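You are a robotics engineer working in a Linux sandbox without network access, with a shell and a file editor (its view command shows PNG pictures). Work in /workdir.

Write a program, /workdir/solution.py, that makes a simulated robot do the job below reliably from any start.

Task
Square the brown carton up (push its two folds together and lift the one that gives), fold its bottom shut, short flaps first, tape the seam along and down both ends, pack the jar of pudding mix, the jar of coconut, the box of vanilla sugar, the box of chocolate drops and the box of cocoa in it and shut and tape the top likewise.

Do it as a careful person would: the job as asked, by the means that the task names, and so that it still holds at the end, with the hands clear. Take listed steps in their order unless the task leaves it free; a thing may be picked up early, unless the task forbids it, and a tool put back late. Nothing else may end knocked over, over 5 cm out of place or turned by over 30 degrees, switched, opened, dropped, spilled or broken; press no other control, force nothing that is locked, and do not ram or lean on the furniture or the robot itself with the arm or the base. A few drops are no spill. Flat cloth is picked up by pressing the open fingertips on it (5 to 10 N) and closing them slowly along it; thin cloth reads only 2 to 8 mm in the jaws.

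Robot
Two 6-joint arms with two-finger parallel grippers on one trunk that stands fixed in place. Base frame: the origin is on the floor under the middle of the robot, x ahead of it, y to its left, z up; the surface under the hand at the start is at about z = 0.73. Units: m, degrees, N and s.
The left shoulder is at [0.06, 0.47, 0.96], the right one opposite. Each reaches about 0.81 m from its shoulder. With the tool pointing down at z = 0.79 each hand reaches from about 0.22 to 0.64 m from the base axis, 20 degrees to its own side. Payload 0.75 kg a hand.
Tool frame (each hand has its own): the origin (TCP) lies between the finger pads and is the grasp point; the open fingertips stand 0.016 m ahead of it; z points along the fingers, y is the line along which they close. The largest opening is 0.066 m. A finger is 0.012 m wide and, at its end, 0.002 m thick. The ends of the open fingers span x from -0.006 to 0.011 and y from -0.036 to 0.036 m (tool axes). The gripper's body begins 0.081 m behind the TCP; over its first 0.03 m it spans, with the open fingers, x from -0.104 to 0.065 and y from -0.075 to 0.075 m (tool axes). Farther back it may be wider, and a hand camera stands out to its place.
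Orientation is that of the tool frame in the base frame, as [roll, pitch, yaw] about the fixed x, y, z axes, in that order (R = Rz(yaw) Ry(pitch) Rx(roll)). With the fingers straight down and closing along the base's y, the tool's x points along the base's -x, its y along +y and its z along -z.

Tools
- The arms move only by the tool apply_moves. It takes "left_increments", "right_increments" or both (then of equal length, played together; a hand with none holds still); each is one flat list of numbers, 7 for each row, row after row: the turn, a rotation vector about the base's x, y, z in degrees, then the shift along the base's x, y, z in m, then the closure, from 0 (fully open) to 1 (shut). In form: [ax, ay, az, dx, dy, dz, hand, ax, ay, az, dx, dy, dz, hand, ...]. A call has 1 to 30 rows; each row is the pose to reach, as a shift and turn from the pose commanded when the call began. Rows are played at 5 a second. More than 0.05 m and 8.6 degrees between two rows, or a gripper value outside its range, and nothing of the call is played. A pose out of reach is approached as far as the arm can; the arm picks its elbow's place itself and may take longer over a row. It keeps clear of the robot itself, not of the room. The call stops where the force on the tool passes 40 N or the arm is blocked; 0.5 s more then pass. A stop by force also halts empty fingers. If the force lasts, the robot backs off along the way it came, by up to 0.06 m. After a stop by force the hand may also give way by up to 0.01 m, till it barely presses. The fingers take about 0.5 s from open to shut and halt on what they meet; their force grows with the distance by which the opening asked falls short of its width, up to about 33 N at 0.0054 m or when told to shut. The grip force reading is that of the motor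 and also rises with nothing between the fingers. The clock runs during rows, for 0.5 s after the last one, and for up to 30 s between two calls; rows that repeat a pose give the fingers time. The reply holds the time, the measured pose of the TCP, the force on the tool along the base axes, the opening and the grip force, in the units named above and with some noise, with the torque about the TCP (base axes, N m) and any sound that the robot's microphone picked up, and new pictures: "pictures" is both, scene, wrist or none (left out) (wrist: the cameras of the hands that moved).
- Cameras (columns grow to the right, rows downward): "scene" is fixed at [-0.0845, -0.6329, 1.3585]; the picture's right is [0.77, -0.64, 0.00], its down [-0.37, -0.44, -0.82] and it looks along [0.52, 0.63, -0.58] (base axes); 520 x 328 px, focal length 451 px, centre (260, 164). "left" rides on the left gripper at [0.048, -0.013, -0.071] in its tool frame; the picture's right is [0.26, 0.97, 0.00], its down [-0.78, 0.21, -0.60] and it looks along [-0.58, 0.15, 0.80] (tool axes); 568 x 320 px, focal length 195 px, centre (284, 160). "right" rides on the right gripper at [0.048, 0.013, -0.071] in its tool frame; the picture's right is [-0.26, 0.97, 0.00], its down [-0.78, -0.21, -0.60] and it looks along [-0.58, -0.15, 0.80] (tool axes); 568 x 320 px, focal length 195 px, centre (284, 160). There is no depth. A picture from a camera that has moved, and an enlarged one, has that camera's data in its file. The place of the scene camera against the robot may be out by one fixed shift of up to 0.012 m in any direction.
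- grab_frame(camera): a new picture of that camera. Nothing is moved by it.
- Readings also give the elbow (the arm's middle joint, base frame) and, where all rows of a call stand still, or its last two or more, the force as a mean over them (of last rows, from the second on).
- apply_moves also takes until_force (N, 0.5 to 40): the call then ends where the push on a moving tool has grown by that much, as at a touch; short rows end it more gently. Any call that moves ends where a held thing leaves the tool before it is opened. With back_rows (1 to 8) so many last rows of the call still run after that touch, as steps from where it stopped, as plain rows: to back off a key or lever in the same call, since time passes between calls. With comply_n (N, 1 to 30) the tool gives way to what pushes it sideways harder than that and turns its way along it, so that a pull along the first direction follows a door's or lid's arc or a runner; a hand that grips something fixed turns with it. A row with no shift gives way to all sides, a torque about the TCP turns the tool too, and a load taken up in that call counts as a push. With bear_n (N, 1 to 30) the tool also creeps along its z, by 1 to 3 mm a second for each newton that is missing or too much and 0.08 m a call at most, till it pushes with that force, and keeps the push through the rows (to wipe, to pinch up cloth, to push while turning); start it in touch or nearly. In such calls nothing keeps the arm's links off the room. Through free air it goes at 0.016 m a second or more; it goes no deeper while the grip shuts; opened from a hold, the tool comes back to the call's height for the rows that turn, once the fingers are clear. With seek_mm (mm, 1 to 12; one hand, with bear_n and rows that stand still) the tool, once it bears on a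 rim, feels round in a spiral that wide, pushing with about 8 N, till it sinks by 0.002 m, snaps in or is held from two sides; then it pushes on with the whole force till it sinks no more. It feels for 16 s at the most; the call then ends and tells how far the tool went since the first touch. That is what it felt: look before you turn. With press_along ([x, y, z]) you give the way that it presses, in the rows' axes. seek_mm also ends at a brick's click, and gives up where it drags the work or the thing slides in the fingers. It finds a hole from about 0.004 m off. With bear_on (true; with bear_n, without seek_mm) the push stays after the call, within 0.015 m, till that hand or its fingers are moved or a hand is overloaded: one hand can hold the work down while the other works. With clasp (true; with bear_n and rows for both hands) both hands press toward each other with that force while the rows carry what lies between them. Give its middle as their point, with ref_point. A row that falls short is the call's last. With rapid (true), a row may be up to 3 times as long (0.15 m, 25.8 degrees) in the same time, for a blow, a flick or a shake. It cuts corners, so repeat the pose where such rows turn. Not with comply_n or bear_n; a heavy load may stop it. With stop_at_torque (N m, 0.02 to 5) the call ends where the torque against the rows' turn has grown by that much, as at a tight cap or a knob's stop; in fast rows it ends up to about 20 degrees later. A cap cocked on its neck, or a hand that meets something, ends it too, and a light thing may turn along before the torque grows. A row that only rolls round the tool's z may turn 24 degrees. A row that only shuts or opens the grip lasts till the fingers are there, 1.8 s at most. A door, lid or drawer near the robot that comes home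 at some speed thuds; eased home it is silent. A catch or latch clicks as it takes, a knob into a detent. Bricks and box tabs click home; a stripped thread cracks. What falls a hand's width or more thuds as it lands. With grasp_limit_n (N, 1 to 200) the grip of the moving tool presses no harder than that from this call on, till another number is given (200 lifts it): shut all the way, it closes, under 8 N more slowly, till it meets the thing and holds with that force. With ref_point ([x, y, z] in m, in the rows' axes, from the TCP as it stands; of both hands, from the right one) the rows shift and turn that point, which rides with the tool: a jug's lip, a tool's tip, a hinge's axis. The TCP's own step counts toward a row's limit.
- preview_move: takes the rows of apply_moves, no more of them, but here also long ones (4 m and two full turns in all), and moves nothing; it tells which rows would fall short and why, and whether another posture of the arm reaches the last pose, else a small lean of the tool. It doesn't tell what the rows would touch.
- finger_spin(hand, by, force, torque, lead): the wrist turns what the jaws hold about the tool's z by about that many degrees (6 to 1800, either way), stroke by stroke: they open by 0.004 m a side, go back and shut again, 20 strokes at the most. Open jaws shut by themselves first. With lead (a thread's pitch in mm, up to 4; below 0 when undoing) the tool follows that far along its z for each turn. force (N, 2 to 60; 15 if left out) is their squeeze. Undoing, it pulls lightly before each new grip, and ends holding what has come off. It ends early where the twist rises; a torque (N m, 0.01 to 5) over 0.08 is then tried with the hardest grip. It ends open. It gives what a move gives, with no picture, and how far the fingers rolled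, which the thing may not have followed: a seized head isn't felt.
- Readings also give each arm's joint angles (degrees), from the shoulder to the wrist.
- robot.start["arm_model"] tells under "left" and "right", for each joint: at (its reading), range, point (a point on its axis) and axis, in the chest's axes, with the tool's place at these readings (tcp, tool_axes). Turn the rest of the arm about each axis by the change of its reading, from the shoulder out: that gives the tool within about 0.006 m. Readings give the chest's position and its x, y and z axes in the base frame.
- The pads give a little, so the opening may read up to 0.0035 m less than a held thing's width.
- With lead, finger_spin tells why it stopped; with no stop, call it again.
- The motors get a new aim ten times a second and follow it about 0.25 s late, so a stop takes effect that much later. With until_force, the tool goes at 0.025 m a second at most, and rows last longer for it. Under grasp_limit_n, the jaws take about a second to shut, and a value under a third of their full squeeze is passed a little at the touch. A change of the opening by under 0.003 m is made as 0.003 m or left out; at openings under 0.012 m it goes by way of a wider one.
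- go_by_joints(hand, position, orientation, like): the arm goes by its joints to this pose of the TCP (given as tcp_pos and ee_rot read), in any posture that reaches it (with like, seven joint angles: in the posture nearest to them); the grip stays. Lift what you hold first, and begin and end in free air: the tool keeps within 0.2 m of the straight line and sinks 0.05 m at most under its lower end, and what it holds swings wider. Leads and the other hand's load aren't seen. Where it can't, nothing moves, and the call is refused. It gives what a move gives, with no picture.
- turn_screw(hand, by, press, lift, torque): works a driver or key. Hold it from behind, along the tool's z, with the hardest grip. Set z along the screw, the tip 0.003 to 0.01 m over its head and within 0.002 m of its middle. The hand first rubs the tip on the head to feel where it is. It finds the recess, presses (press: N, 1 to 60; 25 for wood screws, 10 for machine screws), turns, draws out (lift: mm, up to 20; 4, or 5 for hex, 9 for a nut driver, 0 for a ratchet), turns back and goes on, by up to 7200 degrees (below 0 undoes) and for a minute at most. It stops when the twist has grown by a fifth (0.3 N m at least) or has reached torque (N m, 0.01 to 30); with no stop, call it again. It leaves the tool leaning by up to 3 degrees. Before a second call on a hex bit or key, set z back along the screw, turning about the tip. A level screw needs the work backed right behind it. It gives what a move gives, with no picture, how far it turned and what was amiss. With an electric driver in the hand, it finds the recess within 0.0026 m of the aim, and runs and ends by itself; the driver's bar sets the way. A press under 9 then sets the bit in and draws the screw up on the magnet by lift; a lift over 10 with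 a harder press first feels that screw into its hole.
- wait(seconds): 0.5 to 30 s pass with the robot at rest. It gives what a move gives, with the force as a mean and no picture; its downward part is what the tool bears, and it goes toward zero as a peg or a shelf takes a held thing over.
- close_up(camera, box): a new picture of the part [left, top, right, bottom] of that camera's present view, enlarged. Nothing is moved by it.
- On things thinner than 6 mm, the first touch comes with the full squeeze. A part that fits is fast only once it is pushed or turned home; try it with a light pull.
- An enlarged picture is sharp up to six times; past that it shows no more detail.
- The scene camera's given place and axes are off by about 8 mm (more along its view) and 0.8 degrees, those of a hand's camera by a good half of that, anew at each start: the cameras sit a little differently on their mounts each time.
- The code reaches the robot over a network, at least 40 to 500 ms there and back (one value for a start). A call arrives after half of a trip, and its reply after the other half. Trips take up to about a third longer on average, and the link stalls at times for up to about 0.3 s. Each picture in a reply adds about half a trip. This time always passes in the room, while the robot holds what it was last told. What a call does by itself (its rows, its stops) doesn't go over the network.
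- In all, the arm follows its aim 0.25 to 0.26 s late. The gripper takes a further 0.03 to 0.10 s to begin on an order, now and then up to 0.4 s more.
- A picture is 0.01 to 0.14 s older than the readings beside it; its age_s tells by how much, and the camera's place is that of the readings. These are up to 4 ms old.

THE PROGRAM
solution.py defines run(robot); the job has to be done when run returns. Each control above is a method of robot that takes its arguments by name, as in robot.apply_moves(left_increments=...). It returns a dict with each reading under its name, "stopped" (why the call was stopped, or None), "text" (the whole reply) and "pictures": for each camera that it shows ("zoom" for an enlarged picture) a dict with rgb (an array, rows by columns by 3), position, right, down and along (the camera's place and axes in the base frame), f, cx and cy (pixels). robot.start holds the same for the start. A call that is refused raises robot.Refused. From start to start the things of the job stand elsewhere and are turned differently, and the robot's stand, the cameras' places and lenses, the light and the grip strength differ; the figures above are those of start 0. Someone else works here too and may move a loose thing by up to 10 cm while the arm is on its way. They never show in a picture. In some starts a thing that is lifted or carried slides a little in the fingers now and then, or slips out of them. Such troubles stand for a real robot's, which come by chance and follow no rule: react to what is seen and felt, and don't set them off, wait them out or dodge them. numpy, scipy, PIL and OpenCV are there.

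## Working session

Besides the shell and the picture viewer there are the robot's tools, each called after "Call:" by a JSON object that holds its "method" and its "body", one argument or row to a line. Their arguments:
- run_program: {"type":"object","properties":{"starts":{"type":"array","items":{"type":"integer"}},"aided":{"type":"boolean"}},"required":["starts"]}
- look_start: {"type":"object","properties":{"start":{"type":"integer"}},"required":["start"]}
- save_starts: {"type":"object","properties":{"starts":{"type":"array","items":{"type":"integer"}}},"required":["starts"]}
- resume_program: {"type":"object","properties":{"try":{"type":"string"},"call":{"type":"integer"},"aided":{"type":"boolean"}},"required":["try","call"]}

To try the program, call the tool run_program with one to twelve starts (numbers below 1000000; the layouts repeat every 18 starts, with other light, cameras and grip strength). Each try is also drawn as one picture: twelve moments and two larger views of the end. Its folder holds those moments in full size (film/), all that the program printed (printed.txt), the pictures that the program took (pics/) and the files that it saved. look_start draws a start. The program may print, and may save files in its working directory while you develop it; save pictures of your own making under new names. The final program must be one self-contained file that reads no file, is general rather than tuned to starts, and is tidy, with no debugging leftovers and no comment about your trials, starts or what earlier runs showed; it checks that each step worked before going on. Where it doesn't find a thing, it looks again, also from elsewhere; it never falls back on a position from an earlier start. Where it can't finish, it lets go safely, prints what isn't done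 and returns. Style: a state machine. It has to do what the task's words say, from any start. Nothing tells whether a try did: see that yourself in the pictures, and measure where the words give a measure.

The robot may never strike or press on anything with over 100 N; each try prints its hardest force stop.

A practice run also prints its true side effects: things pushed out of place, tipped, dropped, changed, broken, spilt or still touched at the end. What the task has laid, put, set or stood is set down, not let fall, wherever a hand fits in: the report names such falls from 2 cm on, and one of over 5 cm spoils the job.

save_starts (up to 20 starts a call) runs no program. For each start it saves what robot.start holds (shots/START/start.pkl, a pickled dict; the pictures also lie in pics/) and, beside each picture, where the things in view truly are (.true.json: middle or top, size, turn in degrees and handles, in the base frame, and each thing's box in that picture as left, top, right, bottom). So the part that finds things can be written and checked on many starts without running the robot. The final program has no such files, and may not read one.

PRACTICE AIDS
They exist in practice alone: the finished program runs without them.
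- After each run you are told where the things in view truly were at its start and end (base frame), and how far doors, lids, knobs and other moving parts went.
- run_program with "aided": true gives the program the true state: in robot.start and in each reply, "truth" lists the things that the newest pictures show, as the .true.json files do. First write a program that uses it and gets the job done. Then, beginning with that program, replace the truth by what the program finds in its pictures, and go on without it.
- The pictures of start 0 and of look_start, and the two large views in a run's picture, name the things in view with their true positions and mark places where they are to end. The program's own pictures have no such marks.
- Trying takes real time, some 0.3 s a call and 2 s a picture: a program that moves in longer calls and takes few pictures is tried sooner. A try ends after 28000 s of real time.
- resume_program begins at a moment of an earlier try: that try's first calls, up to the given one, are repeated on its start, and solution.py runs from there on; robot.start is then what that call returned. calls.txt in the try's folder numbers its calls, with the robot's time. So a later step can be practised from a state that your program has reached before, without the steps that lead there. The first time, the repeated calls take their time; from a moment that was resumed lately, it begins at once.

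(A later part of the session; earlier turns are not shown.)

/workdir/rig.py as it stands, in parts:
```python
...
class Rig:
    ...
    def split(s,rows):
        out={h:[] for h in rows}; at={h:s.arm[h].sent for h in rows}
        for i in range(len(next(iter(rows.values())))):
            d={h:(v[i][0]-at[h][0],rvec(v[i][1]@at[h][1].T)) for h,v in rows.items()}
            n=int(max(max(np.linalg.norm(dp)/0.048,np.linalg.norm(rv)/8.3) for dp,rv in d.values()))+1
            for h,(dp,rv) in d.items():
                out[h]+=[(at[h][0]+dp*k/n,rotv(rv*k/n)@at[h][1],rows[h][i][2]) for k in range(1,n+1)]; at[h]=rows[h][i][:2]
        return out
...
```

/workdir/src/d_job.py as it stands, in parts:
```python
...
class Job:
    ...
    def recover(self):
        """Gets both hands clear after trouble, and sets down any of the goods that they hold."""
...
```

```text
truly, at the end (base frame, m): brown carton middle [0.362, -0.214, 0.782], turned 148.0 degrees; brown carton front top flap middle [0.382, -0.182, 0.833], turned to 90.2 degrees (shut 90.0, open 0.0); red tape gun middle [0.475, -0.579, 0.759], turned -8.0 degrees; brown carton left top flap middle [0.462, -0.188, 0.829], turned to 90.0 degrees (shut 90.0, open 0.0); brown carton left wall middle [0.495, -0.207, 0.782], turned to 88.0 degrees (shut 90.0, open 0.0); brown carton back top flap middle [0.419, -0.114, 0.833], turned to 90.3 degrees (shut 90.0, open 0.0); brown carton right top flap middle [0.339, -0.108, 0.829], turned to 90.0 degrees (shut 90.0, open 0.0); carton leaflet middle [0.641, -0.241, 0.863], turned -92.0 degrees; brown carton right wall middle [0.306, -0.088, 0.782], turned to 88.0 degrees (shut 90.0, open 0.0); brown carton back wall middle [0.439, -0.082, 0.782], turned to 92.0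 degrees (shut 90.0, open 0.0)
truly, parts that move: brown carton back top flap turns from 90 (shut) to 0 (open) degrees: 0 at the start, -75.6 to 90.6 on the way, 90.3 at the end; brown carton front top flap turns from 90 (shut) to 0 (open) degrees: 0 at the start, -77.3 to 90.3 on the way, 90.2 at the end; brown carton left top flap turns from 90 (shut) to 0 (open) degrees: 0 at the start, -4.4 to 110.3 on the way, 90 at the end; brown carton back wall turns from 90 (shut) to 0 (open) degrees: 178 at the start, 45 to 178 on the way, 92 at the end; brown carton left wall turns from 90 (shut) to 0 (open) degrees: 2 at the start, 2 to 135 on the way, 88 at the end; brown carton back bottom flap turns from 90 (shut) to 0 (open) degrees: 0 at the start, -7.9 to 90.6 on the way, 90 at the end; brown carton front bottom flap turns from 90 (shut) to 0 (open) degrees: 0 at the start, -3 to 90.3 on the way, 90 at the end; brown carton left bottom flap turns from 90 (shut) to 0 (open) degrees: 0 at the start, -6.9 to 132.5 on the way, 89.7 at the end

start 25: the program ran to its end; ended at 1625 s after 905 calls; force stops 0; side effects: none; picture: runs/082_start25/film.png
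truly, at the start (base frame, m): jar of pudding mix middle [0.548, 0.126, 0.763], turned -38.0 degrees; brown carton inside top [0.38, -0.284, 0.808], turned -117.0 degrees; jar of coconut middle [0.451, 0.047, 0.763], turned 145.0 degrees; box of vanilla sugar middle [0.618, -0.118, 0.748], turned 135.0 degrees; box of chocolate drops middle [0.367, 0.157, 0.749], turned -112.0 degrees; box of cocoa middle [0.375, -0.092, 0.761], turned -116.0 degrees; brown carton left wall middle [0.435, -0.273, 0.738], turned to 2.0 degrees (shut 90.0, open 0.0); brown carton back wall middle [0.353, -0.438, 0.741], turned to 178.0 degrees (shut 90.0, open 0.0); brown carton left top flap middle [0.511, -0.311, 0.738], turned to 0.0 degrees (shut 90.0, open 0.0); brown carton front top flap middle [0.499, -0.344, 0.732], turned to 0.0 degrees (shut 90.0, open 0.0); brown carton back top flap middle [0.432, -0.478, 0.741], turned to 0.0 degrees (shut 90.0, open 0.0); brown carton left bottom flap middle [0.359, -0.235, 0.738], turned to 0.0 degrees (shut 90.0, open 0.0); brown carton front bottom flap middle [0.34, -0.264, 0.732], turned to 0.0 degrees (shut 90.0, open 0.0); brown carton back bottom flap middle [0.273, -0.398, 0.741], turned to 0.0 degrees (shut 90.0, open 0.0)
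truly, at the end (base frame, m): brown carton middle [0.351, -0.22, 0.782], turned 146.0 degrees; brown carton front top flap middle [0.372, -0.188, 0.833], turned to 90.2 degrees (shut 90.0, open 0.0); brown carton left top flap middle [0.452, -0.197, 0.829], turned to 90.0 degrees (shut 90.0, open 0.0); brown carton left wall middle [0.485, -0.217, 0.782], turned to 88.0 degrees (shut 90.0, open 0.0); brown carton back top flap middle [0.411, -0.121, 0.833], turned to 90.3 degrees (shut 90.0, open 0.0); brown carton right top flap middle [0.331, -0.113, 0.829], turned to 90.0 degrees (shut 90.0, open 0.0); brown carton right wall middle [0.299, -0.093, 0.782], turned to 88.0 degrees (shut 90.0, open 0.0); brown carton back wall middle [0.432, -0.089, 0.782], turned to 92.0 degrees (shut 90.0, open 0.0); red tape gun middle [0.566, -0.69, 0.759], turned 12.0 degrees
truly, parts that move: brown carton left wall turns from 90 (shut) to 0 (open) degrees: 2 at the start, 2 to 135 on the way, 88 at the end; brown carton back wall turns from 90 (shut) to 0 (open) degrees: 178 at the start, 45 to 178 on the way, 92 at the end; brown carton left top flap turns from 90 (shut) to 0 (open) degrees: 0 at the start, -5.3 to 109 on the way, 90 at the end; brown carton front top flap turns from 90 (shut) to 0 (open) degrees: 0 at the start, -76 to 90.3 on the way, 90.2 at the end; brown carton back top flap turns from 90 (shut) to 0 (open) degrees: 0 at the start, -78.7 to 90.8 on the way, 90.3 at the end; brown carton left bottom flap turns from 90 (shut) to 0 (open) degrees: 0 at the start, -8.3 to 131.9 on the way, 89.7 at the end; brown carton front bottom flap turns from 90 (shut) to 0 (open) degrees: 0 at the start, -2.8 to 90.3 on the way, 90.1 at the end; brown carton back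 bottom flap turns from 90 (shut) to 0 (open) degrees: 0 at the start, -7 to 90.5 on the way, 90.1 at the end

start 28: the program ran to its end; ended at 891 s after 485 calls; force stops 0; side effects: none; picture: runs/082_start28/film.png
truly, at the start (base frame, m): brown carton middle [0.32, -0.133, 0.732], turned -74.0 degrees; jar of pudding mix middle [0.298, 0.097, 0.763], turned -29.0 degrees; brown carton inside top [0.277, -0.145, 0.808], turned -74.0 degrees; jar of coconut middle [0.477, 0.241, 0.763], turned 162.0 degrees; box of vanilla sugar middle [0.518, 0.142, 0.748], turned 174.0 degrees; box of chocolate drops middle [0.368, 0.21, 0.749], turned 81.0 degrees; box of cocoa middle [0.458, 0.059, 0.761], turned 12.0 degrees; brown carton left wall middle [0.31, -0.1, 0.738], turned to 2.0 degrees (shut 90.0, open 0.0); brown carton left bottom flap middle [0.228, -0.122, 0.738], turned to 0.0 degrees (shut 90.0, open 0.0); brown carton left top flap middle [0.392, -0.077, 0.738], turned to 0.0 degrees (shut 90.0, open 0.0); brown carton front bottom flap middle [0.234, -0.157, 0.732], turned to 0.0 degrees (shut 90.0, open 0.0); brown carton front top flap middle [0.405, -0.11, 0.732], turned to 0.0 degrees (shut 90.0, open 0.0); brown carton back wall middle [0.36, -0.278, 0.741], turned to 178.0 degrees (shut 90.0, open 0.0); brown carton back bottom flap middle [0.274, -0.302, 0.741], turned to 0.0 degrees (shut 90.0, open 0.0); brown carton back top flap middle [0.445, -0.254, 0.741], turned to 0.0 degrees (shut 90.0, open 0.0)
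truly, at the end (base frame, m): brown carton middle [0.351, -0.175, 0.856], turned -40.0 degrees; jar of pudding mix middle [0.489, 0.497, 0.763], turned 34.0 degrees; brown carton inside top [0.4, -0.116, 0.901], turned -40.0 degrees; jar of coconut middle [0.304, 0.299, 0.763], turned 156.0 degrees; box of vanilla sugar middle [0.569, 0.398, 0.748], turned -158.0 degrees; box of chocolate drops middle [0.465, 0.358, 0.749], turned 106.0 degrees; box of cocoa middle [0.449, 0.617, 0.761], turned 80.0 degrees; red tape gun middle [0.43, -0.458, 0.759], turned 14.0 degrees; brown carton right bottom flap middle [0.458, -0.163, 0.903], turned to 90.0 degrees (shut 90.0, open 0.0); brown carton front bottom flap middle [0.375, -0.146, 0.907], turned to 90.2 degrees (shut 90.0, open 0.0); brown carton right wall middle [0.487, -0.188, 0.856], turned to 88.6 degrees (shut 90.0, open 0.0); brown carton front top flap middle [0.351, -0.175, 0.768], turned to 0.1 degrees (shut 90.0, open 0.0); brown carton right top flap middle [0.487, -0.188, 0.772], turned to 0.7 degrees (shut 90.0, open 0.0); brown carton back bottom flap middle [0.427, -0.088, 0.907], turned to 90.3 degrees (shut 90.0, open 0.0); brown carton left bottom flap middle [0.344, -0.07, 0.903], turned to 90.0 degrees (shut 90.0, open 0.0); brown carton back wall middle [0.451, -0.059, 0.856], turned to 91.4 degrees (shut 90.0, open 0.0)
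truly, parts that move: brown carton left wall turns from 90 (shut) to 0 (open) degrees: 2 at the start, 2 to 135 on the way, 88.6 at the end; brown carton left bottom flap turns from 90 (shut) to 0 (open) degrees: 0 at the start, -6.7 to 131.9 on the way, 90 at the end; brown carton left top flap turns from 90 (shut) to 0 (open) degrees: 0 at the start, -0.7 to 0 on the way, -0.6 at the end; brown carton front bottom flap turns from 90 (shut) to 0 (open) degrees: 0 at the start, -5.4 to 90.4 on the way, 90.2 at the end; brown carton front top flap turns from 90 (shut) to 0 (open) degrees: 0 at the start, -1.6 to 2.3 on the way, 0.1 at the end; brown carton back wall turns from 90 (shut) to 0 (open) degrees: 178 at the start, 45 to 178 on the way, 91.4 at the end; brown carton back bottom flap turns from 90 (shut) to 0 (open) degrees: 0 at the start, -6.5 to 90.5 on the way, 90.3 at the end; brown carton back top flap turns from 90 (shut) to 0 (open) degrees: 0 at the start, -1 to 3.3 on the way, 1 at the end

start 29: the program ran to its end; ended at 1003 s after 627 calls; force stops 0; side effects: none; picture: runs/082_start29/film.png
truly, at the start (base frame, m): brown carton middle [0.473, -0.099, 0.732], turned -80.0 degrees; jar of pudding mix middle [0.426, 0.075, 0.763], turned 3.0 degrees; brown carton inside top [0.429, -0.106, 0.808], turned -80.0 degrees; jar of coconut middle [0.547, 0.086, 0.763], turned -21.0 degrees; box of vanilla sugar middle [0.337, 0.169, 0.748], turned 10.0 degrees; box of chocolate drops middle [0.513, 0.186, 0.749], turned -19.0 degrees; box of cocoa middle [0.358, 0.283, 0.761], turned -49.0 degrees; brown carton left bottom flap middle [0.383, -0.078, 0.738], turned to 0.0 degrees (shut 90.0, open 0.0); brown carton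 front bottom flap middle [0.385, -0.114, 0.732], turned to 0.0 degrees (shut 90.0, open 0.0); brown carton left wall middle [0.467, -0.064, 0.738], turned to 2.0 degrees (shut 90.0, open 0.0); brown carton back bottom flap middle [0.41, -0.261, 0.741], turned to 0.0 degrees (shut 90.0, open 0.0); brown carton back wall middle [0.497, -0.247, 0.741], turned to 178.0 degrees (shut 90.0, open 0.0); brown carton left top flap middle [0.551, -0.05, 0.738], turned to 0.0 degrees (shut 90.0, open 0.0); brown carton front top flap middle [0.56, -0.084, 0.732], turned to 0.0 degrees (shut 90.0, open 0.0); brown carton back top flap middle [0.585, -0.232, 0.741], turned to 0.0 degrees (shut 90.0, open 0.0)
truly, at the end (base frame, m): brown carton middle [0.37, -0.205, 0.782], turned 146.0 degrees; red tape gun middle [0.461, -0.531, 0.759], turned 10.0 degrees; brown carton front top flap middle [0.391, -0.173, 0.833], turned to 90.2 degrees (shut 90.0, open 0.0); brown carton left top flap middle [0.471, -0.181, 0.829], turned to 90.0 degrees (shut 90.0, open 0.0); brown carton left wall middle [0.503, -0.201, 0.782], turned to 88.1 degrees (shut 90.0, open 0.0); brown carton right top flap middle [0.349, -0.098, 0.829], turned to 90.0 degrees (shut 90.0, open 0.0); brown carton back top flap middle [0.429, -0.106, 0.833], turned to 90.3 degrees (shut 90.0, open 0.0); brown carton right wall middle [0.317, -0.078, 0.782], turned to 88.1 degrees (shut 90.0, open 0.0); brown carton back wall middle [0.45, -0.074, 0.782], turned to 91.9 degrees (shut 90.0, open 0.0)
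truly, parts that move: brown carton left bottom flap turns from 90 (shut) to 0 (open) degrees: 0 at the start, -8.4 to 131.6 on the way, 89.7 at the end; brown carton front bottom flap turns from 90 (shut) to 0 (open) degrees: 0 at the start, -3.6 to 90.3 on the way, 90 at the end; brown carton left wall turns from 90 (shut) to 0 (open) degrees: 2 at the start, 2 to 135 on the way, 88.1 at the end; brown carton back bottom flap turns from 90 (shut) to 0 (open) degrees: 0 at the start, -8.9 to 90.6 on the way, 90 at the end; brown carton back wall turns from 90 (shut) to 0 (open) degrees: 178 at the start, 45 to 178 on the way, 91.9 at the end; brown carton left top flap turns from 90 (shut) to 0 (open) degrees: 0 at the start, -5.1 to 110.2 on the way, 90 at the end; brown carton front top flap turns from 90 (shut) to 0 (open) degrees: 0 at the start, -75.9 to 90.3 on the way, 90.2 at the end; brown carton back top flap turns from 90 (shut) to 0 (open) degrees: 0 at the start, -75.6 to 90.8 on the way, 90.3 at the end

start 30: the program ran to its end; ended at 1258 s after 737 calls; force stops 0; side effects: none; picture: runs/082_start30/film.png
truly, at the start (base frame, m): jar of pudding mix middle [0.446, 0.033, 0.763], turned -50.0 degrees; brown carton inside top [0.355, -0.201, 0.808], turned -103.0 degrees; jar of coconut middle [0.326, 0.256, 0.763], turned 143.0 degrees; box of vanilla sugar middle [0.569, -0.057, 0.748], turned -37.0 degrees; box of chocolate drops middle [0.565, 0.143, 0.749], turned 172.0 degrees; box of cocoa middle [0.327, 0.155, 0.761], turned 54.0 degrees; brown carton left bottom flap middle [0.323, -0.158, 0.738], turned to 0.0 degrees (shut 90.0, open 0.0); brown carton front bottom flap middle [0.312, -0.191, 0.732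], turned to 0.0 degrees (shut 90.0, open 0.0); brown carton left wall middle [0.406, -0.176, 0.738], turned to 2.0 degrees (shut 90.0, open 0.0); brown carton back bottom flap middle [0.279, -0.338, 0.741], turned to 0.0 degrees (shut 90.0, open 0.0); brown carton left top flap middle [0.489, -0.195, 0.738], turned to 0.0 degrees (shut 90.0, open 0.0); brown carton back wall middle [0.366, -0.357, 0.741], turned to 178.0 degrees (shut 90.0, open 0.0); brown carton front top flap middle [0.485, -0.23, 0.732], turned to 0.0 degrees (shut 90.0, open 0.0); brown carton back top flap middle [0.452, -0.376, 0.741], turned to 0.0 degrees (shut 90.0, open 0.0)
truly, at the end (base frame, m): brown carton middle [0.367, -0.21, 0.782], turned 149.0 degrees; brown carton front top flap middle [0.387, -0.178, 0.833], turned to 90.2 degrees (shut 90.0, open 0.0); brown carton left top flap middle [0.468, -0.182, 0.829], turned to 90.0 degrees (shut 90.0, open 0.0); red tape gun middle [0.512, -0.614, 0.759], turned 16.0 degrees; brown carton left wall middle [0.501, -0.201, 0.782], turned to 88.6 degrees (shut 90.0, open 0.0); brown carton right top flap middle [0.342, -0.105, 0.829], turned to 90.0 degrees (shut 90.0, open 0.0); brown carton back top flap middle [0.423, -0.11, 0.833], turned to 90.3 degrees (shut 90.0, open 0.0); brown carton right wall middle [0.309, -0.086, 0.782], turned to 88.6 degrees (shut 90.0, open 0.0); brown carton back wall middle [0.443, -0.077, 0.782], turned to 91.4 degrees (shut 90.0, open 0.0)
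truly, parts that move: brown carton left bottom flap turns from 90 (shut) to 0 (open) degrees: 0 at the start, -8.4 to 132 on the way, 89.7 at the end; brown carton front bottom flap turns from 90 (shut) to 0 (open) degrees: 0 at the start, -4.5 to 90.4 on the way, 90 at the end; brown carton left wall turns from 90 (shut) to 0 (open) degrees: 2 at the start, 2 to 135 on the way, 88.6 at the end; brown carton back bottom flap turns from 90 (shut) to 0 (open) degrees: 0 at the start, -7.3 to 90.8 on the way, 90 at the end; brown carton left top flap turns from 90 (shut) to 0 (open) degrees: 0 at the start, -4.5 to 109.9 on the way, 90 at the end; brown carton back wall turns from 90 (shut) to 0 (open) degrees: 178 at the start, 45 to 178 on the way, 91.4 at the end; brown carton front top flap turns from 90 (shut) to 0 (open) degrees: 0 at the start, -75.1 to 90.3 on the way, 90.2 at the end; brown carton back top flap turns from 90 (shut) to 0 (open) degrees: 0 at the start, -78.7 to 90.8 on the way, 90.3 at the end

start 34: the program ran to its end; ended at 1030 s after 636 calls; force stops 0; side effects: none; picture: runs/082_start34/film.png
truly, at the start (base frame, m): brown carton middle [0.367, -0.149, 0.732], turned -74.0 degrees; jar of pudding mix middle [0.379, 0.284, 0.763], turned 124.0 degrees; brown carton inside top [0.324, -0.161, 0.808], turned -74.0 degrees; jar of coconut middle [0.593, 0.089, 0.763], turned 61.0 degrees; box of vanilla sugar middle [0.339, 0.138, 0.748], turned -152.0 degrees; box of chocolate drops middle [0.44, 0.167, 0.749], turned 174.0 degrees; box of cocoa middle [0.463, 0.086, 0.761], turned 128.0 degrees; brown carton left wall middle [0.358, -0.115, 0.738], turned to 2.0 degrees (shut 90.0, open 0.0); brown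 carton left bottom flap middle [0.276, -0.138, 0.738], turned to 0.0 degrees (shut 90.0, open 0.0); brown carton front bottom flap middle [0.282, -0.173, 0.732], turned to 0.0 degrees (shut 90.0, open 0.0); brown carton left top flap middle [0.44, -0.093, 0.738], turned to 0.0 degrees (shut 90.0, open 0.0); brown carton front top flap middle [0.453, -0.125, 0.732], turned to 0.0 degrees (shut 90.0, open 0.0); brown carton back wall middle [0.407, -0.294, 0.741], turned to 178.0 degrees (shut 90.0, open 0.0); brown carton back bottom flap middle [0.322, -0.317, 0.741], turned to 0.0 degrees (shut 90.0, open 0.0); brown carton back top flap middle [0.493, -0.27, 0.741], turned to 0.0 degrees (shut 90.0, open 0.0)
truly, at the end (base frame, m): brown carton middle [0.356, -0.198, 0.782], turned 143.0 degrees; brown carton front top flap middle [0.379, -0.168, 0.833], turned to 90.2 degrees (shut 90.0, open 0.0); brown carton left top flap middle [0.458, -0.182, 0.829], turned to 90.0 degrees (shut 90.0, open 0.0); brown carton left wall middle [0.489, -0.204, 0.782], turned to 88.2 degrees (shut 90.0, open 0.0); red tape gun middle [0.563, -0.538, 0.759], turned 2.0 degrees; brown carton back top flap middle [0.422, -0.104, 0.833], turned to 90.3 degrees (shut 90.0, open 0.0); brown carton right top flap middle [0.342, -0.09, 0.829], turned to 90.0 degrees (shut 90.0, open 0.0); brown carton right wall middle [0.311, -0.068, 0.782], turned to 88.2 degrees (shut 90.0, open 0.0); brown carton back wall middle [0.445, -0.073, 0.782], turned to 91.8 degrees (shut 90.0, open 0.0)
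truly, parts that move: brown carton left wall turns from 90 (shut) to 0 (open) degrees: 2 at the start, 2 to 135 on the way, 88.2 at the end; brown carton left bottom flap turns from 90 (shut) to 0 (open) degrees: 0 at the start, -9.1 to 132.4 on the way, 89.7 at the end; brown carton front bottom flap turns from 90 (shut) to 0 (open) degrees: 0 at the start, -3.4 to 90.3 on the way, 90 at the end; brown carton left top flap turns from 90 (shut) to 0 (open) degrees: 0 at the start, -4.1 to 110.4 on the way, 90 at the end; brown carton front top flap turns from 90 (shut) to 0 (open) degrees: 0 at the start, -79.5 to 90.3 on the way, 90.2 at the end; brown carton back wall turns from 90 (shut) to 0 (open) degrees: 178 at the start, 45 to 178 on the way, 91.8 at the end; brown carton back bottom flap turns from 90 (shut) to 0 (open) degrees: 0 at the start, -6.5 to 90.6 on the way, 90 at the end; brown carton back top flap turns from 90 (shut) to 0 (open) degrees: 0 at the start, -76.2 to 90.4 on the way, 90.3 at the end
```

```bash
cd /workdir; cat > sm.sh <<'E'
# summary of a run: sh sm.sh 082
for d in runs/$1_start*; do f=$d/log.txt; echo "${d#*start}: $(grep -oE 'taped #[0-9]+ \[[^]]*\]' $f | sed -E 's/taped #[0-9]+ //' | tr '\n' ' ') share $(grep -E '^   share' $f | awk '{printf "%s ",$3}') $(grep -oE 'Not done: [^,]*|is packed' $f) $(tail -1 $f | awk '{print "t",$7,"real",$9}')"; grep -nE "^[a-z_ ]+: |CRASH|SHORT|Error" $f | grep -v "Not done" | cut -c1-${2:-110} | sed 's/^/      /' | head -${3:-6}; done
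E
sh sm.sh 082
```

```text
19: [3 9 2] [ 4 10  3]  share 100.0 100.0  is packed t 1257 real 2189
      7:   jars right: [np.True_, np.True_]
      171:pack: the box of cocoa does not go down
21: [ 3 10  2] [4 9 4]  share 100.0 100.0  is packed t 1182 real 2048
      7:   jars right: [np.True_, np.True_]
24: [2 0 0] [ 3 11  2] [4 9 4]  share 0.0 100.0 100.0  is packed t 1404 real 2618
      7:   jars right: [np.True_, np.True_]
      108:tape: the tape has not taken everywhere
      198:pack: stopped in row 9 (left hand): the held thing left the tool; the commanded pose is now the measured o
25: [3 1 0] [2 1 2] [ 2 10  2] [3 7 0] [4 9 4]  share 10.0 35.0 100.0 100.0 100.0  is packed t 1625 real 3235
      7:   jars right: [np.True_, np.True_]
      117:tape: the tape has not taken everywhere
      177:tape: the tape has not taken everywhere
      340:tape: the tape has not taken everywhere
27: [ 3 10  2] [ 3 10  4]  share 100.0 100.0  is packed t 1282 real 2148
      7:   jars right: [np.True_, np.True_]
28: [0 1 0] [ 3 11  3]  share 0.0 100.0  Not done: packing the jar of pudding mix t 890 real 1450
      7:   jars right: [np.True_, np.True_]
      116:tape: the tape has not taken everywhere
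      173:tip_over: the right arm cannot reach its goal
      180:tip_over: the right arm cannot reach its goal
      187:tip_over: the right arm cannot follow its path
      189:   SHORT call 437 right hand out of reach, approached as far as the arm can: row 5 (row 5: the arm would m
29: [2 7 2] [4 9 3]  share 100.0 100.0  is packed t 1003 real 1889
      7:   jars right: [np.True_, np.True_]
30: [ 2 10  2] [ 3 10  2]  share 6.25 100.0 100.0  is packed t 1258 real 2282
      7:   jars right: [np.True_, np.True_]
      52:   SHORT call 215 right hand out of reach, approached as far as the arm can: row 1 (row 1: the arm can't ta
      115:tape: the roller does not go down the near wall
31: [2 1 2] [0 0 0]  share 0.0 30.0 30.0 50.0  Not done: taping the bottom t 1004 real 1931
      7:   jars right: [np.True_, np.True_]
      100:tape: stopped in row 3 (left hand): the force on the tool passed its limit at 40 N (the readings are from 
      150:tape: the tape has not taken everywhere
      210:tape: the tape has not taken everywhere
      262:tape: the roller does not go down the near wall
      269:giving up: taping has failed 3 times
32: [2 8 2] [ 4 10  3]  share 100.0 100.0  is packed t 1112 real 1960
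      7:   jars right: [np.True_, np.True_]
34: [ 2 10  2] [3 9 3]  share 100.0 100.0  is packed t 1030 real 1841
      7:   jars right: [np.True_, np.True_]
      151:pack: stopped in row 5 (left hand): the held thing left the tool; the commanded pose is now the measured o
35: [ 2 10  2] [4 7 3]  share 100.0 100.0  is packed t 1152 real 2028
      7:   jars right: [np.True_, np.True_]
      45:stand: the right hand has not got the flap
      53:stand: the right hand has not got the flap
      173:pack: stopped in row 5 (left hand): the held thing left the tool; the commanded pose is now the measured o
      178:pack: the box of cocoa is not in the fingers
      203:fold_longs: stopped in row 22 (left hand): the force on the tool passed its limit at 40 N (the readings ar
```

```bash
cd /workdir
for s in 19 21 24 25 27 28 29 30 31 32 34 35; do echo "$s: $(grep -E 'gun off|taped|^tape:' runs/082_start$s/log.txt | sed -E 's/.*gun axes\) (\[[^]]*\]).*/\1/; s/.*taped #[0-9]+ (\[[^]]*\]).*/T\1/; s/^tape: .*/X/' | tr -s ' ' | tr '\n' ' ')"; done; sed -n '/== fetch_gun/,/== stow_gun/p' runs/082_start24/log.txt | head -44 | cut -c1-150
```

```text
19: [-0.5 -2.5 -4.7] T[3 9 2] [ 7. -4.1 -8.6] [-4.5 -3.6 2.8] T[ 4 10 3] [ 1.1 -4. -2.3] The carton is packed, shut and taped. 
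21: [ -4.1 -4. -13.3] T[ 3 10 2] [ 0.6 -5.9 -9.7] [ -3.2 -4.2 -14.7] T[4 9 4] [ 1.4 -6.7 -11.7] The carton is packed, shut and taped. 
24: [-2. -1.7 -2.6] T[2 0 0] X [10.6 -4.4 1.9] [-2.9 -0.9 -5.1] T[ 3 11 2] [ 3.8 -4.4 -6.3] [-2.8 -1.8 -3. ] T[4 9 4] [ 4.6 -6.1 -5.3] The carton is packed, shut and taped. 
25: [-7. -8.9 6.1] T[3 1 0] X [-1.5 -7.7 12.3] [-3.6 -8.6 5.6] T[2 1 2] X [ 0.9 -9.6 12.4] [-2.9 -9.6 2.3] T[ 2 10 2] [-2.8 -7. 8.5] [-4.4 -9.8 6.4] T[3 7 0] X [-3.6 -7.1 12.6] [-5.6 -9. 7.5] T[4 9 4] [-2.6 -7.6 12.1] The carton is packed, shut and taped. 
27: [ 0. 3.5 -11.6] T[ 3 10 2] [ 6.4 -2.9 -7.9] [-0.7 3.6 -4.8] T[ 3 10 4] [ 6.2 -3. -1.8] The carton is packed, shut and taped. 
28: [-8.7 -4.9 11.3] T[0 1 0] X [-5.1 -3.8 26.3] [-6.7 -3.9 4.7] T[ 3 11 3] [-1.9 -4.8 2. ] 
29: [-3.3 3.5 0.9] T[2 7 2] [ 8.6 -2.5 -0.5] [-0.2 2.6 -1. ] T[4 9 3] [ 3.4 -1.3 1.2] The carton is packed, shut and taped. 
30: [ 2.2 -4.4 -7.1] X [9.1 3.4 6.2] [-4.5 -4.7 -9.1] T[ 2 10 2] [ 1.3 -4.5 -3.3] [ 2.3 -5.4 -12.5] T[ 3 10 2] [12.5 -8. -1.7] The carton is packed, shut and taped. 
31: [-1.5 -4.7 7.5] X [ 1.1 -3.7 22.8] [-0.2 -5.7 6.4] T[2 1 2] X [ 1.7 -10. 6.9] [-0.3 -5.6 7.3] T[0 0 0] X [ 5.2 -8.5 21.8] [-0.1 -5.7 0.7] X [ 2. -2.7 10.9] 
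32: [-5.3 3.5 4.2] T[2 8 2] [ 8.7 -1.7 3.5] [-5.1 4.1 4.3] T[ 4 10 3] [ 3.3 -0.6 1.2] The carton is packed, shut and taped. 
34: [-3.9 -5.2 6. ] T[ 2 10 2] [ 0.4 -7.9 5. ] [-1. -4.7 9.9] T[3 9 3] [ 3. -11.8 12.7] The carton is packed, shut and taped. 
35: [-0.7 2.6 0.6] T[ 2 10 2] [5. 2.4 0.7] [-1.2 2.6 -3.8] T[4 7 3] [ 5.9 2.2 -4.2] The carton is packed, shut and taped. 
== fetch_gun call 245 t 512 real 780 cpu 16
   measured #249 bottom up q 0.78/1 [ 0.417 -0.135] [150.   1.  88.  88.  54.  55.] err [-1.1 -4.1  0.2] bB=53.2 fB=53.1 fT=0.4 lB=88.7 lT=-0.7 rB=88.
   sees #252 tape gun True q 0.66/6 moved [-3. -2. -1.] err [-1. -4.] -0.5 tilt 0
   grip #256 21.8 [ 0.8 -0.   0.3] |  | lag [-1. -0.  7.] [0. 1. 0.] F 4 8
== hold_shut call 258 t 533 real 813 cpu 16
   held #264 | bB=90.3 fB=90.3 fT=0.5 lB=90.0 lT=-0.7 rB=90.0 w=87.5 at [  0.417  -0.132 150.132   0.041] | lag [1. 3. 4.] [ 1.  2. -5.] F 22 16
   flat #264 6.2 |  | lag [1. 3. 4.] [ 1.  2. -5.] F 22 16
   gun off (gun axes) [-2.  -1.7 -2.6] -48.0 84 model -32 89 fresh 0
== tape call 266 t 552 real 854 cpu 16
     #267 [-146  20] 70 [-143  3  8] [-2 -2 6] [0 0] 21.8 
     #268 [-136 -50] 70 [-134  1 -52] [-3 -2 7] [0 0] 21.8 
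     #270 [-126 -50] 70 [-108  -0 -53] [-3 -2 9] [13 0] 22.9 
     #271 [-126 -34] 70 [-103  -2 -36] [-3 -1 10] [13 0] 22.9 
     #272 [-126 -18] 70 [-101  -0 -22] [-3 -1 12] [13 0] 22.9 
     #273 [-126  -4] 70 [-101  -3  -6] [-3 1 13] [13 0] 22.9 heard: rip
     #275 [-136 -50] 70 [-134  4 -44] [-4 -2 10] [0 0] 21.8 heard: snap
     #277 [-126 -50] 70 [-103  -1 -56] [-4 -1 13] [15 0] 23.1 
     #278 [-126 -34] 70 [-99 -3 -38] [-4 1 16] [15 0] 23.1 
     #279 [-126 -18] 70 [-97 -1 -19] [-4 1 17] [15 0] 23.1 heard: rip
     #280 [-126  -4] 70 [-96 -1 -4] [-4 2 16] [15 0] 23.1 heard: rip
     #282 [-132  0] 70 [-132  4  10] [-4 -0 10] [0 0] 21.8 
     #283 [-129  26] 70 [-129  0  29] [-4 -1 8] [0 0] 21.8 
     #284 [-105  22] 70 [-110  2  21] [-2 -2 9] [0 0] 21.8 
     #285 [-105  10] 70 [-111  11  6] [ 2 -8 9] [ 0 -8] 21.8 
     #286 [-85 10] 70 [-96  8 -0] [ 8 -13  9] [ 0 -8] 22.9 
     #287 [-65 10] 70 [-86  5  1] [ 14 -16  9] [ 0 -8] 24.2 
     #288 [-45 10] 70 [-51 -3  9] [ 18 -14  9] [ 0 -8] 26.4 
     #289 [-25 10] 70 [-8 -8 10] [12 -9 9] [ 0 -8] 24.9 
   begun #290 | bB=90.3 bT=-0.6 fB=90.3 fT=1.6 lB=90.0 lT=-0.7 rB=90.1 w=87.4 at [  0.412  -0.129 150.682   0.039] | lag [2. 3. 4.] [-0. -2. -9.] F 21
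     #292 [-2 10] 65 [10 -5 8] [ 6 -6 9] [ 0 -8] 24.9 
     #293 [20 10] 65 [28 -1 9] [ 1 -6 9] [ 0 -8] 24.6 heard: snap
     #294 [42 10] 65 [43 -0 9] [ 0 -6 9] [ 0 -8] 24.6 
     #295 [64 10] 65 [66 -0 9] [-1 -6 9] [ 0 -8] 24.4 
     #296 [86 10] 65 [86 -1 9] [-1 -5 9] [ 0 -8] 24.4 
     #297 [108 10] 65 [110 -0  9] [-2 -5 9] [ 0 -8] 24.4 
     #300 [112 24] 60 [113 -3 30] [-2 -3 5] [0 0] 21.8 
     #301 [138 20] 30 [138 -1 19] [-2 -3 6] [0 0] 21.8 
     #302 [134 -8] 30 [137 -1 -10] [-4 -2 7] [0 0] 21.8 
     #303 [122 -8] 30 [115  3 -7] [-4 -4 7] [-8 0] 23.5 
     #304 [122 -24] 30 [114  2 -20] [-4 -5 4] [-8 0] 23.5 
     #305 [122 -40] 30 [112  1 -39] [-4 -6 4] [-8 0] 23.8 
     #306 [122 -56] 30 [111  0 -55] [-4 -6 3] [-8 0] 23.8 
     #307 [122 -60] 52 [111  0 -62] [-4 -6 4] [-8 0] 24.0 
     #308 [151 -50] 45 [149 -3 -52] [-3 -5 5] [0 0] 22.7 
```

```bash
cd /workdir; cat > tp.py <<'E'
import re,sys,glob
for d in sorted(glob.glob(f'runs/{sys.argv[1]}_start*')):
    txt=open(d+'/log.txt').read()
    for seg in txt.split('== tape call')[1:]:
        seg=seg.split('\n== ')[0]; rows=re.findall(r'#\d+ \[\s*(\S+)\s+(\S+)\] (\d+) \[([^]]*)\] \[([^]]*)\] \[([^]]*)\] (\S+) ?(.*)',seg)
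        i=[k for k,r in enumerate(rows) if r[0]=='-105']
        res=re.findall(r'taped #\d+ (\[[^]]*\])',seg) or ['X']
        if not i: print(d[-2:],'--'); continue
        i=i[0]; wall=rows[i-3]
        f=lambda r:','.join(r[3].split())+'/'+r[6][1:]+('r' if 'rip' in r[7] else '')+('s' if 'snap' in r[7] else '')
        print(d[-2:],f(wall),'F'+wall[5].split()[0],'|',*[f(r).ljust(16) for r in rows[i+1:i+7]],re.sub(' +',' ',res[0]))
E
python tp.py 082
```

```text
19 -93,-2,-2/2.7r F15 | -111,6,11/1.6r   -99,7,7/2.3      -88,5,14/2.7     -34,-7,15/2.3r   -21,-3,15/2.3r   2,-3,14/2.3r     [3 9 2]
19 -101,-6,1/2.7r F13 | -103,2,10/1.6    -88,2,11/1.6     -67,2,11/1.6r    -46,1,11/1.6r    -26,1,11/1.6r    2,-0,12/1.6r     [ 4 10 3]
21 -97,-2,-5/2.6r F13 | -103,2,13/1.6r   -88,2,13/1.6     -67,1,13/1.6r    -46,0,13/1.6r    -25,1,13/1.6r    -1,-1,13/1.6r    [ 3 10 2]
21 -102,-3,-1/2.9r F13 | -103,1,12/1.6    -86,2,12/1.6r    -68,1,13/1.6r    -46,1,13/1.6r    -26,-0,13/1.6r   1,0,13/1.6r      [4 9 4]
24 -96,-1,-4/3.1r F15 | -111,11,6/1.8    -96,8,-0/2.9     -86,5,1/4.2      -51,-3,9/6.4     -8,-8,10/4.9     10,-5,8/4.9      [2 0 0]
24 -100,-2,-3/2.9r F13 | -106,3,13/1.8r   -85,-0,14/1.8r   -66,-1,14/1.8r   -45,2,14/1.8r    -26,-1,14/1.8r   -1,-2,14/1.8r    [ 3 11 2]
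24 -98,-4,0/2.9r F13 | -107,8,7/1.8     -97,6,4/2.4      -60,-3,10/2.7r   -44,-2,10/2.7r   -25,-1,10/2.7r   1,-0,10/2.7r     [4 9 4]
25 -89,-1,-4/2.9r F17 | -105,7,4/1.8     -97,5,7/2.1      -61,-4,14/2.1r   -43,-2,13/2.1    -25,0,14/2.1     0,-1,13/2.1      [3 1 0]
25 -87,-0,-5/2.9r F17 | -100,7,3/1.8     -99,8,1/1.8      -81,2,8/2.6      -39,-6,14/2.9    -22,-3,14/2.9    -0,-1,13/2.9     [2 1 2]
25 -100,-1,-5/2.6r F13 | -104,1,15/1.8r   -89,1,15/1.8     -66,1,15/1.8r    -45,1,14/1.8r    -26,2,14/1.8r    -1,-1,14/1.8r    [ 2 10 2]
25 -105,-1,-2/2.9 F13 | -103,0,12/1.8    -89,-0,13/1.8    -66,1,13/1.8r    -44,3,13/1.8r    -25,3,12/1.8     -1,-0,13/1.8r    [3 7 0]
25 -102,-3,-1/2.9 F15 | -107,2,11/1.8    -88,2,13/2.1     -64,0,13/2.1r    -44,2,12/2.1r    -25,1,12/2.1r    2,-1,12/2.1r     [4 9 4]
27 -99,-2,-3/2.3r F13 | -105,2,14/1.6r   -87,3,14/1.6     -67,-0,14/1.6r   -49,3,15/1.6r    -24,0,15/1.6r    -2,-1,15/1.6r    [ 3 10 2]
27 -103,-2,-2/2.7 F13 | -103,0,11/1.6    -87,1,12/1.6r    -67,1,13/1.6r    -46,2,12/1.6r    -27,1,13/1.6r    1,-2,13/1.6r     [ 3 10 4]
28 -91,-1,-5/3.6 F17 | -110,8,5/1.7     -97,8,1/2.3r     -87,6,3/3.6      -34,-6,10/3.6    -18,-4,10/3.2    1,-4,10/1.7      [0 1 0]
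28 -102,-1,-3/2.6r F13 | -103,3,11/1.7r   -88,4,10/1.7r    -65,1,11/1.7r    -46,1,11/1.7r    -24,0,11/1.7r    -7,-2,11/1.7r    [ 3 11 3]
29 -87,-2,-5/2.9r F17 | -104,7,4/1.6     -99,9,2/1.8      -83,4,5/2.9r     -38,-8,13/2.6r   -22,-2,13/2.6    4,-2,11/2.6r     [2 7 2]
29 -100,-6,3/2.9r F13 | -104,-1,11/1.8   -88,2,12/1.8     -66,2,12/1.8r    -46,2,12/1.8r    -25,0,12/1.8r    -1,-2,12/1.8r    [4 9 3]
30 -89,-1,-5/2.7r F17 | -102,7,6/1.6     -98,7,2/2.0      -80,5,2/3.0      -68,3,8/3.8      -18,-5,12/5.6    7,-7,12/5.2      X
30 -98,-1,-5/3.0r F15 | -104,1,14/1.6r   -89,1,14/1.6     -67,-1,15/1.6r   -45,2,14/1.6r    -26,0,15/1.6r    1,-0,15/1.6r     [ 2 10 2]
30 -103,-0,-5/2.7r F13 | -111,7,6/2.0r    -97,10,1/3.0     -66,-6,18/3.4r   -41,-5,18/3.4r   -23,-2,18/3.4r   0,-0,17/3.4r     [ 3 10 2]
31 -92,-1,-6/2.9 F17 | -107,8,6/1.7     -98,9,0/2.2      -87,8,0/3.1      -70,1,8/5.3      X
31 -96,-1,-6/2.1r F13 | -102,6,4/1.7     -99,8,1/2.1      -77,1,10/2.3     -39,-7,12/2.9r   -22,-3,12/2.9    2,-2,12/2.8      [2 1 2]
31 -88,-2,-4/2.9 F17 | -110,8,7/1.7     -97,10,0/2.3     -83,6,3/2.9      -66,2,8/5.0      -6,-13,9/3.7     13,-4,7/2.6      [0 0 0]
31 -92,-2,-5/2.8 F17 | -111,7,10/1.7r   -97,10,0/2.3     -86,9,3/2.9r     -73,6,10/4.3     -51,-2,18/8.1    21,-14,14/3.8r   X
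32 -95,-1,-5/2.9r F15 | -108,10,6/1.7r   -99,8,3/2.3      -90,7,3/3.2      -63,-1,11/6.1    -8,-9,10/3.5r    10,-6,9/3.5r     [2 8 2]
32 -99,-7,-1/2.9r F13 | -104,3,8/2.0     -86,0,9/1.7r     -66,1,9/1.7r     -47,1,9/1.7r     -26,1,9/1.7r     -0,0,9/1.7r      [ 4 10 3]
34 -97,-1,-4/3.4r F13 | -103,2,14/2.0r   -86,1,14/2.0r    -68,1,14/2.0r    -47,-1,14/2.0r   -27,0,14/2.0r    1,2,14/2.0r      [ 2 10 2]
34 -97,-3,-2/3.8 F13 | -104,-1,14/2.0r  -95,5,14/2.0     -65,0,14/2.0r    -46,-1,14/2.0    -24,1,14/2.0r    -4,-0,13/2.0r    [3 9 3]
35 -99,-2,-4/2.5r F13 | -105,2,13/1.9r   -87,1,13/1.9     -66,1,13/1.9r    -46,0,13/1.9r    -24,1,13/1.9r    -1,-1,13/1.9r    [ 2 10 2]
35 -101,-3,-1/2.8r F13 | -105,2,11/1.6    -99,7,5/2.2      -61,-3,10/2.2r   -44,-2,10/2.2    -26,0,10/2.2r    1,0,10/2.2r      [4 7 3]
```

```bash
cd /workdir; cat t43.py | cut -c1-240; for s in 34 35 27; do grep -A1 "== judge_tape" runs/082_start$s/log.txt | grep measured | cut -c1-30; done; ls runs/082_start24/pics | grep right.png | tr '\n' ' ' | cut -c1-900; sed -n '/== tape/,/== stow_gun/p' runs/082_start34/log.txt | grep -E "^     #" | sed -n '3,7p;20,33p' | cut -c1-100
```

```text
import pickle,sys,numpy as np,types
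import solution as S
from solution import *
rows=[]
for f in sys.argv[1:]:
    views,rest,was,spread,fit_=pickle.load(open(f,'rb')); c=Carton(rest,fit_.x); r=[]
    for v in views:
        o=[]
        for face in ('top','far','near'):
            u,n=np.meshgrid(np.linspace(-1,1,120),np.linspace(-0.075,0.075,100)); e=LENGTH/2+CARD
            P={'top':[u*0.11,n,0*u+c.hinge+CARD],'far':[0*u-e,n,c.hinge-0.045+u*0.045],'near':[0*u+e,n,c.hinge-0.045+u*0.045]}[face]
            P=c.origin+np.dstack(P)@c.axes.T; uv,d=v.project(P); uv=uv.astype(np.float32)
            N={'top':Z,'far':-c.axes[:,0],'near':c.axes[:,0]}[face]; ok=unit(v.pose[0]-P.mean((0,1)))@N>0.1
            im=cv2.remap(v.rgb,uv,None,cv2.INTER_LINEAR)*ok; hue,st,br=v.colours
            sm=cv2.remap(np.clip(st*160,0,255).astype(np.uint8),uv,None,cv2.INTER_LINEAR)*ok
            o.append(np.vstack([im,np.dstack([sm]*3)]).astype(np.uint8))
            if ok and face=='top': print(f[5:],v.camera,'tape hue,st',np.median(sample(hue,uv[42:58])).round(),np.median(sample(st,uv[42:58])).round(2),'card',np.median(sample(hue,uv[10:25])).round(),np.median(sample(st,uv[10:25])).round(2)
        r.append(np.hstack(o))
    rows.append(np.hstack(r[:3]))
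cv2.imwrite('m.png',np.vstack(rows)[...,::-1])
   measured #312 bottom up q 0
   measured #632 upright q 0.8
   measured #359 bottom up q 0
   measured #734 upright q 0.9
   measured #336 bottom up q 0
   measured #639 upright q 0.8
000_right.png 008_right.png 011_right.png 015_right.png 017_right.png 021_right.png 023_right.png 027_right.png 031_right.png 142_right.png 156_right.png 181_right.png 209_right.png 228_right.png 233_right.png 246_right.png 260_right.png 282_right.png 285_right.png 299_right.png 348_right.png 368_right.png 373_right.png 376_right.png 379_right.png 393_right.png 434_right.png 448_right.png 463_right.png 480_right.png 485_right.png 496_right.png 510_right.png 534_right.png 574_right.png 597_right.png 620_right.png 635_right.png 647_right.png 660_right.png 673_right.png 696_right.png 698_right.png 711_right.png 751_right.png 765_right.png 
     #262 [-126 -50] 70 [-108  -3 -53] [-3 -2 9] [13 0] 23.1 
     #263 [-126 -34] 70 [-101  -1 -42] [-3 -1 13] [13 0] 23.4 
     #264 [-126 -18] 70 [-98 -0 -21] [-3 -1 15] [13 0] 23.4 heard: rip
     #265 [-126  -4] 70 [-97 -1 -4] [-3 0 15] [13 0] 23.4 heard: rip
     #267 [-132  0] 70 [-130  3  8] [-4 -2 11] [0 0] 21.7 
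     #282 [108 10] 65 [110 -1 14] [-2 -3 10] [ 0 -8] 22.0 heard: rip
     #285 [112 24] 60 [114 -2 28] [-3 -2 8] [0 0] 22.0 
     #286 [138 20] 30 [139  1 21] [-4 -2 8] [0 0] 22.0 
     #287 [134 -8] 30 [133  0 -8] [-3 -2 8] [0 0] 22.0 
     #288 [122 -8] 30 [113  2 -5] [-3 -4 6] [-8 0] 23.4 heard: rip
     #289 [122 -24] 30 [113  2 -19] [-3 -5 3] [-8 0] 23.4 
     #290 [122 -40] 30 [112  1 -39] [-3 -6 3] [-8 0] 23.4 heard: rip
     #291 [122 -56] 30 [113  2 -56] [-3 -7 3] [-8 0] 23.4 
     #292 [122 -60] 52 [116 -3 -55] [-3 -5 -0] [-8 0] 23.4 
     #293 [151 -50] 45 [152 -4 -58] [-4 -3 4] [0 0] 23.4 
     #294 [156 80] 45 [157 -1 77] [-4 -2 6] [0 0] 22.4 heard: snap
     #579 [-146  20] 70 [-143  3  14] [-2 -2 3] [0 0] 22.0 
     #580 [-136 -50] 70 [-134  2 -53] [-3 -3 5] [0 0] 22.0 
     #582 [-126 -50] 70 [-106  -0 -58] [-3 -3 10] [13 0] 23.1 
```

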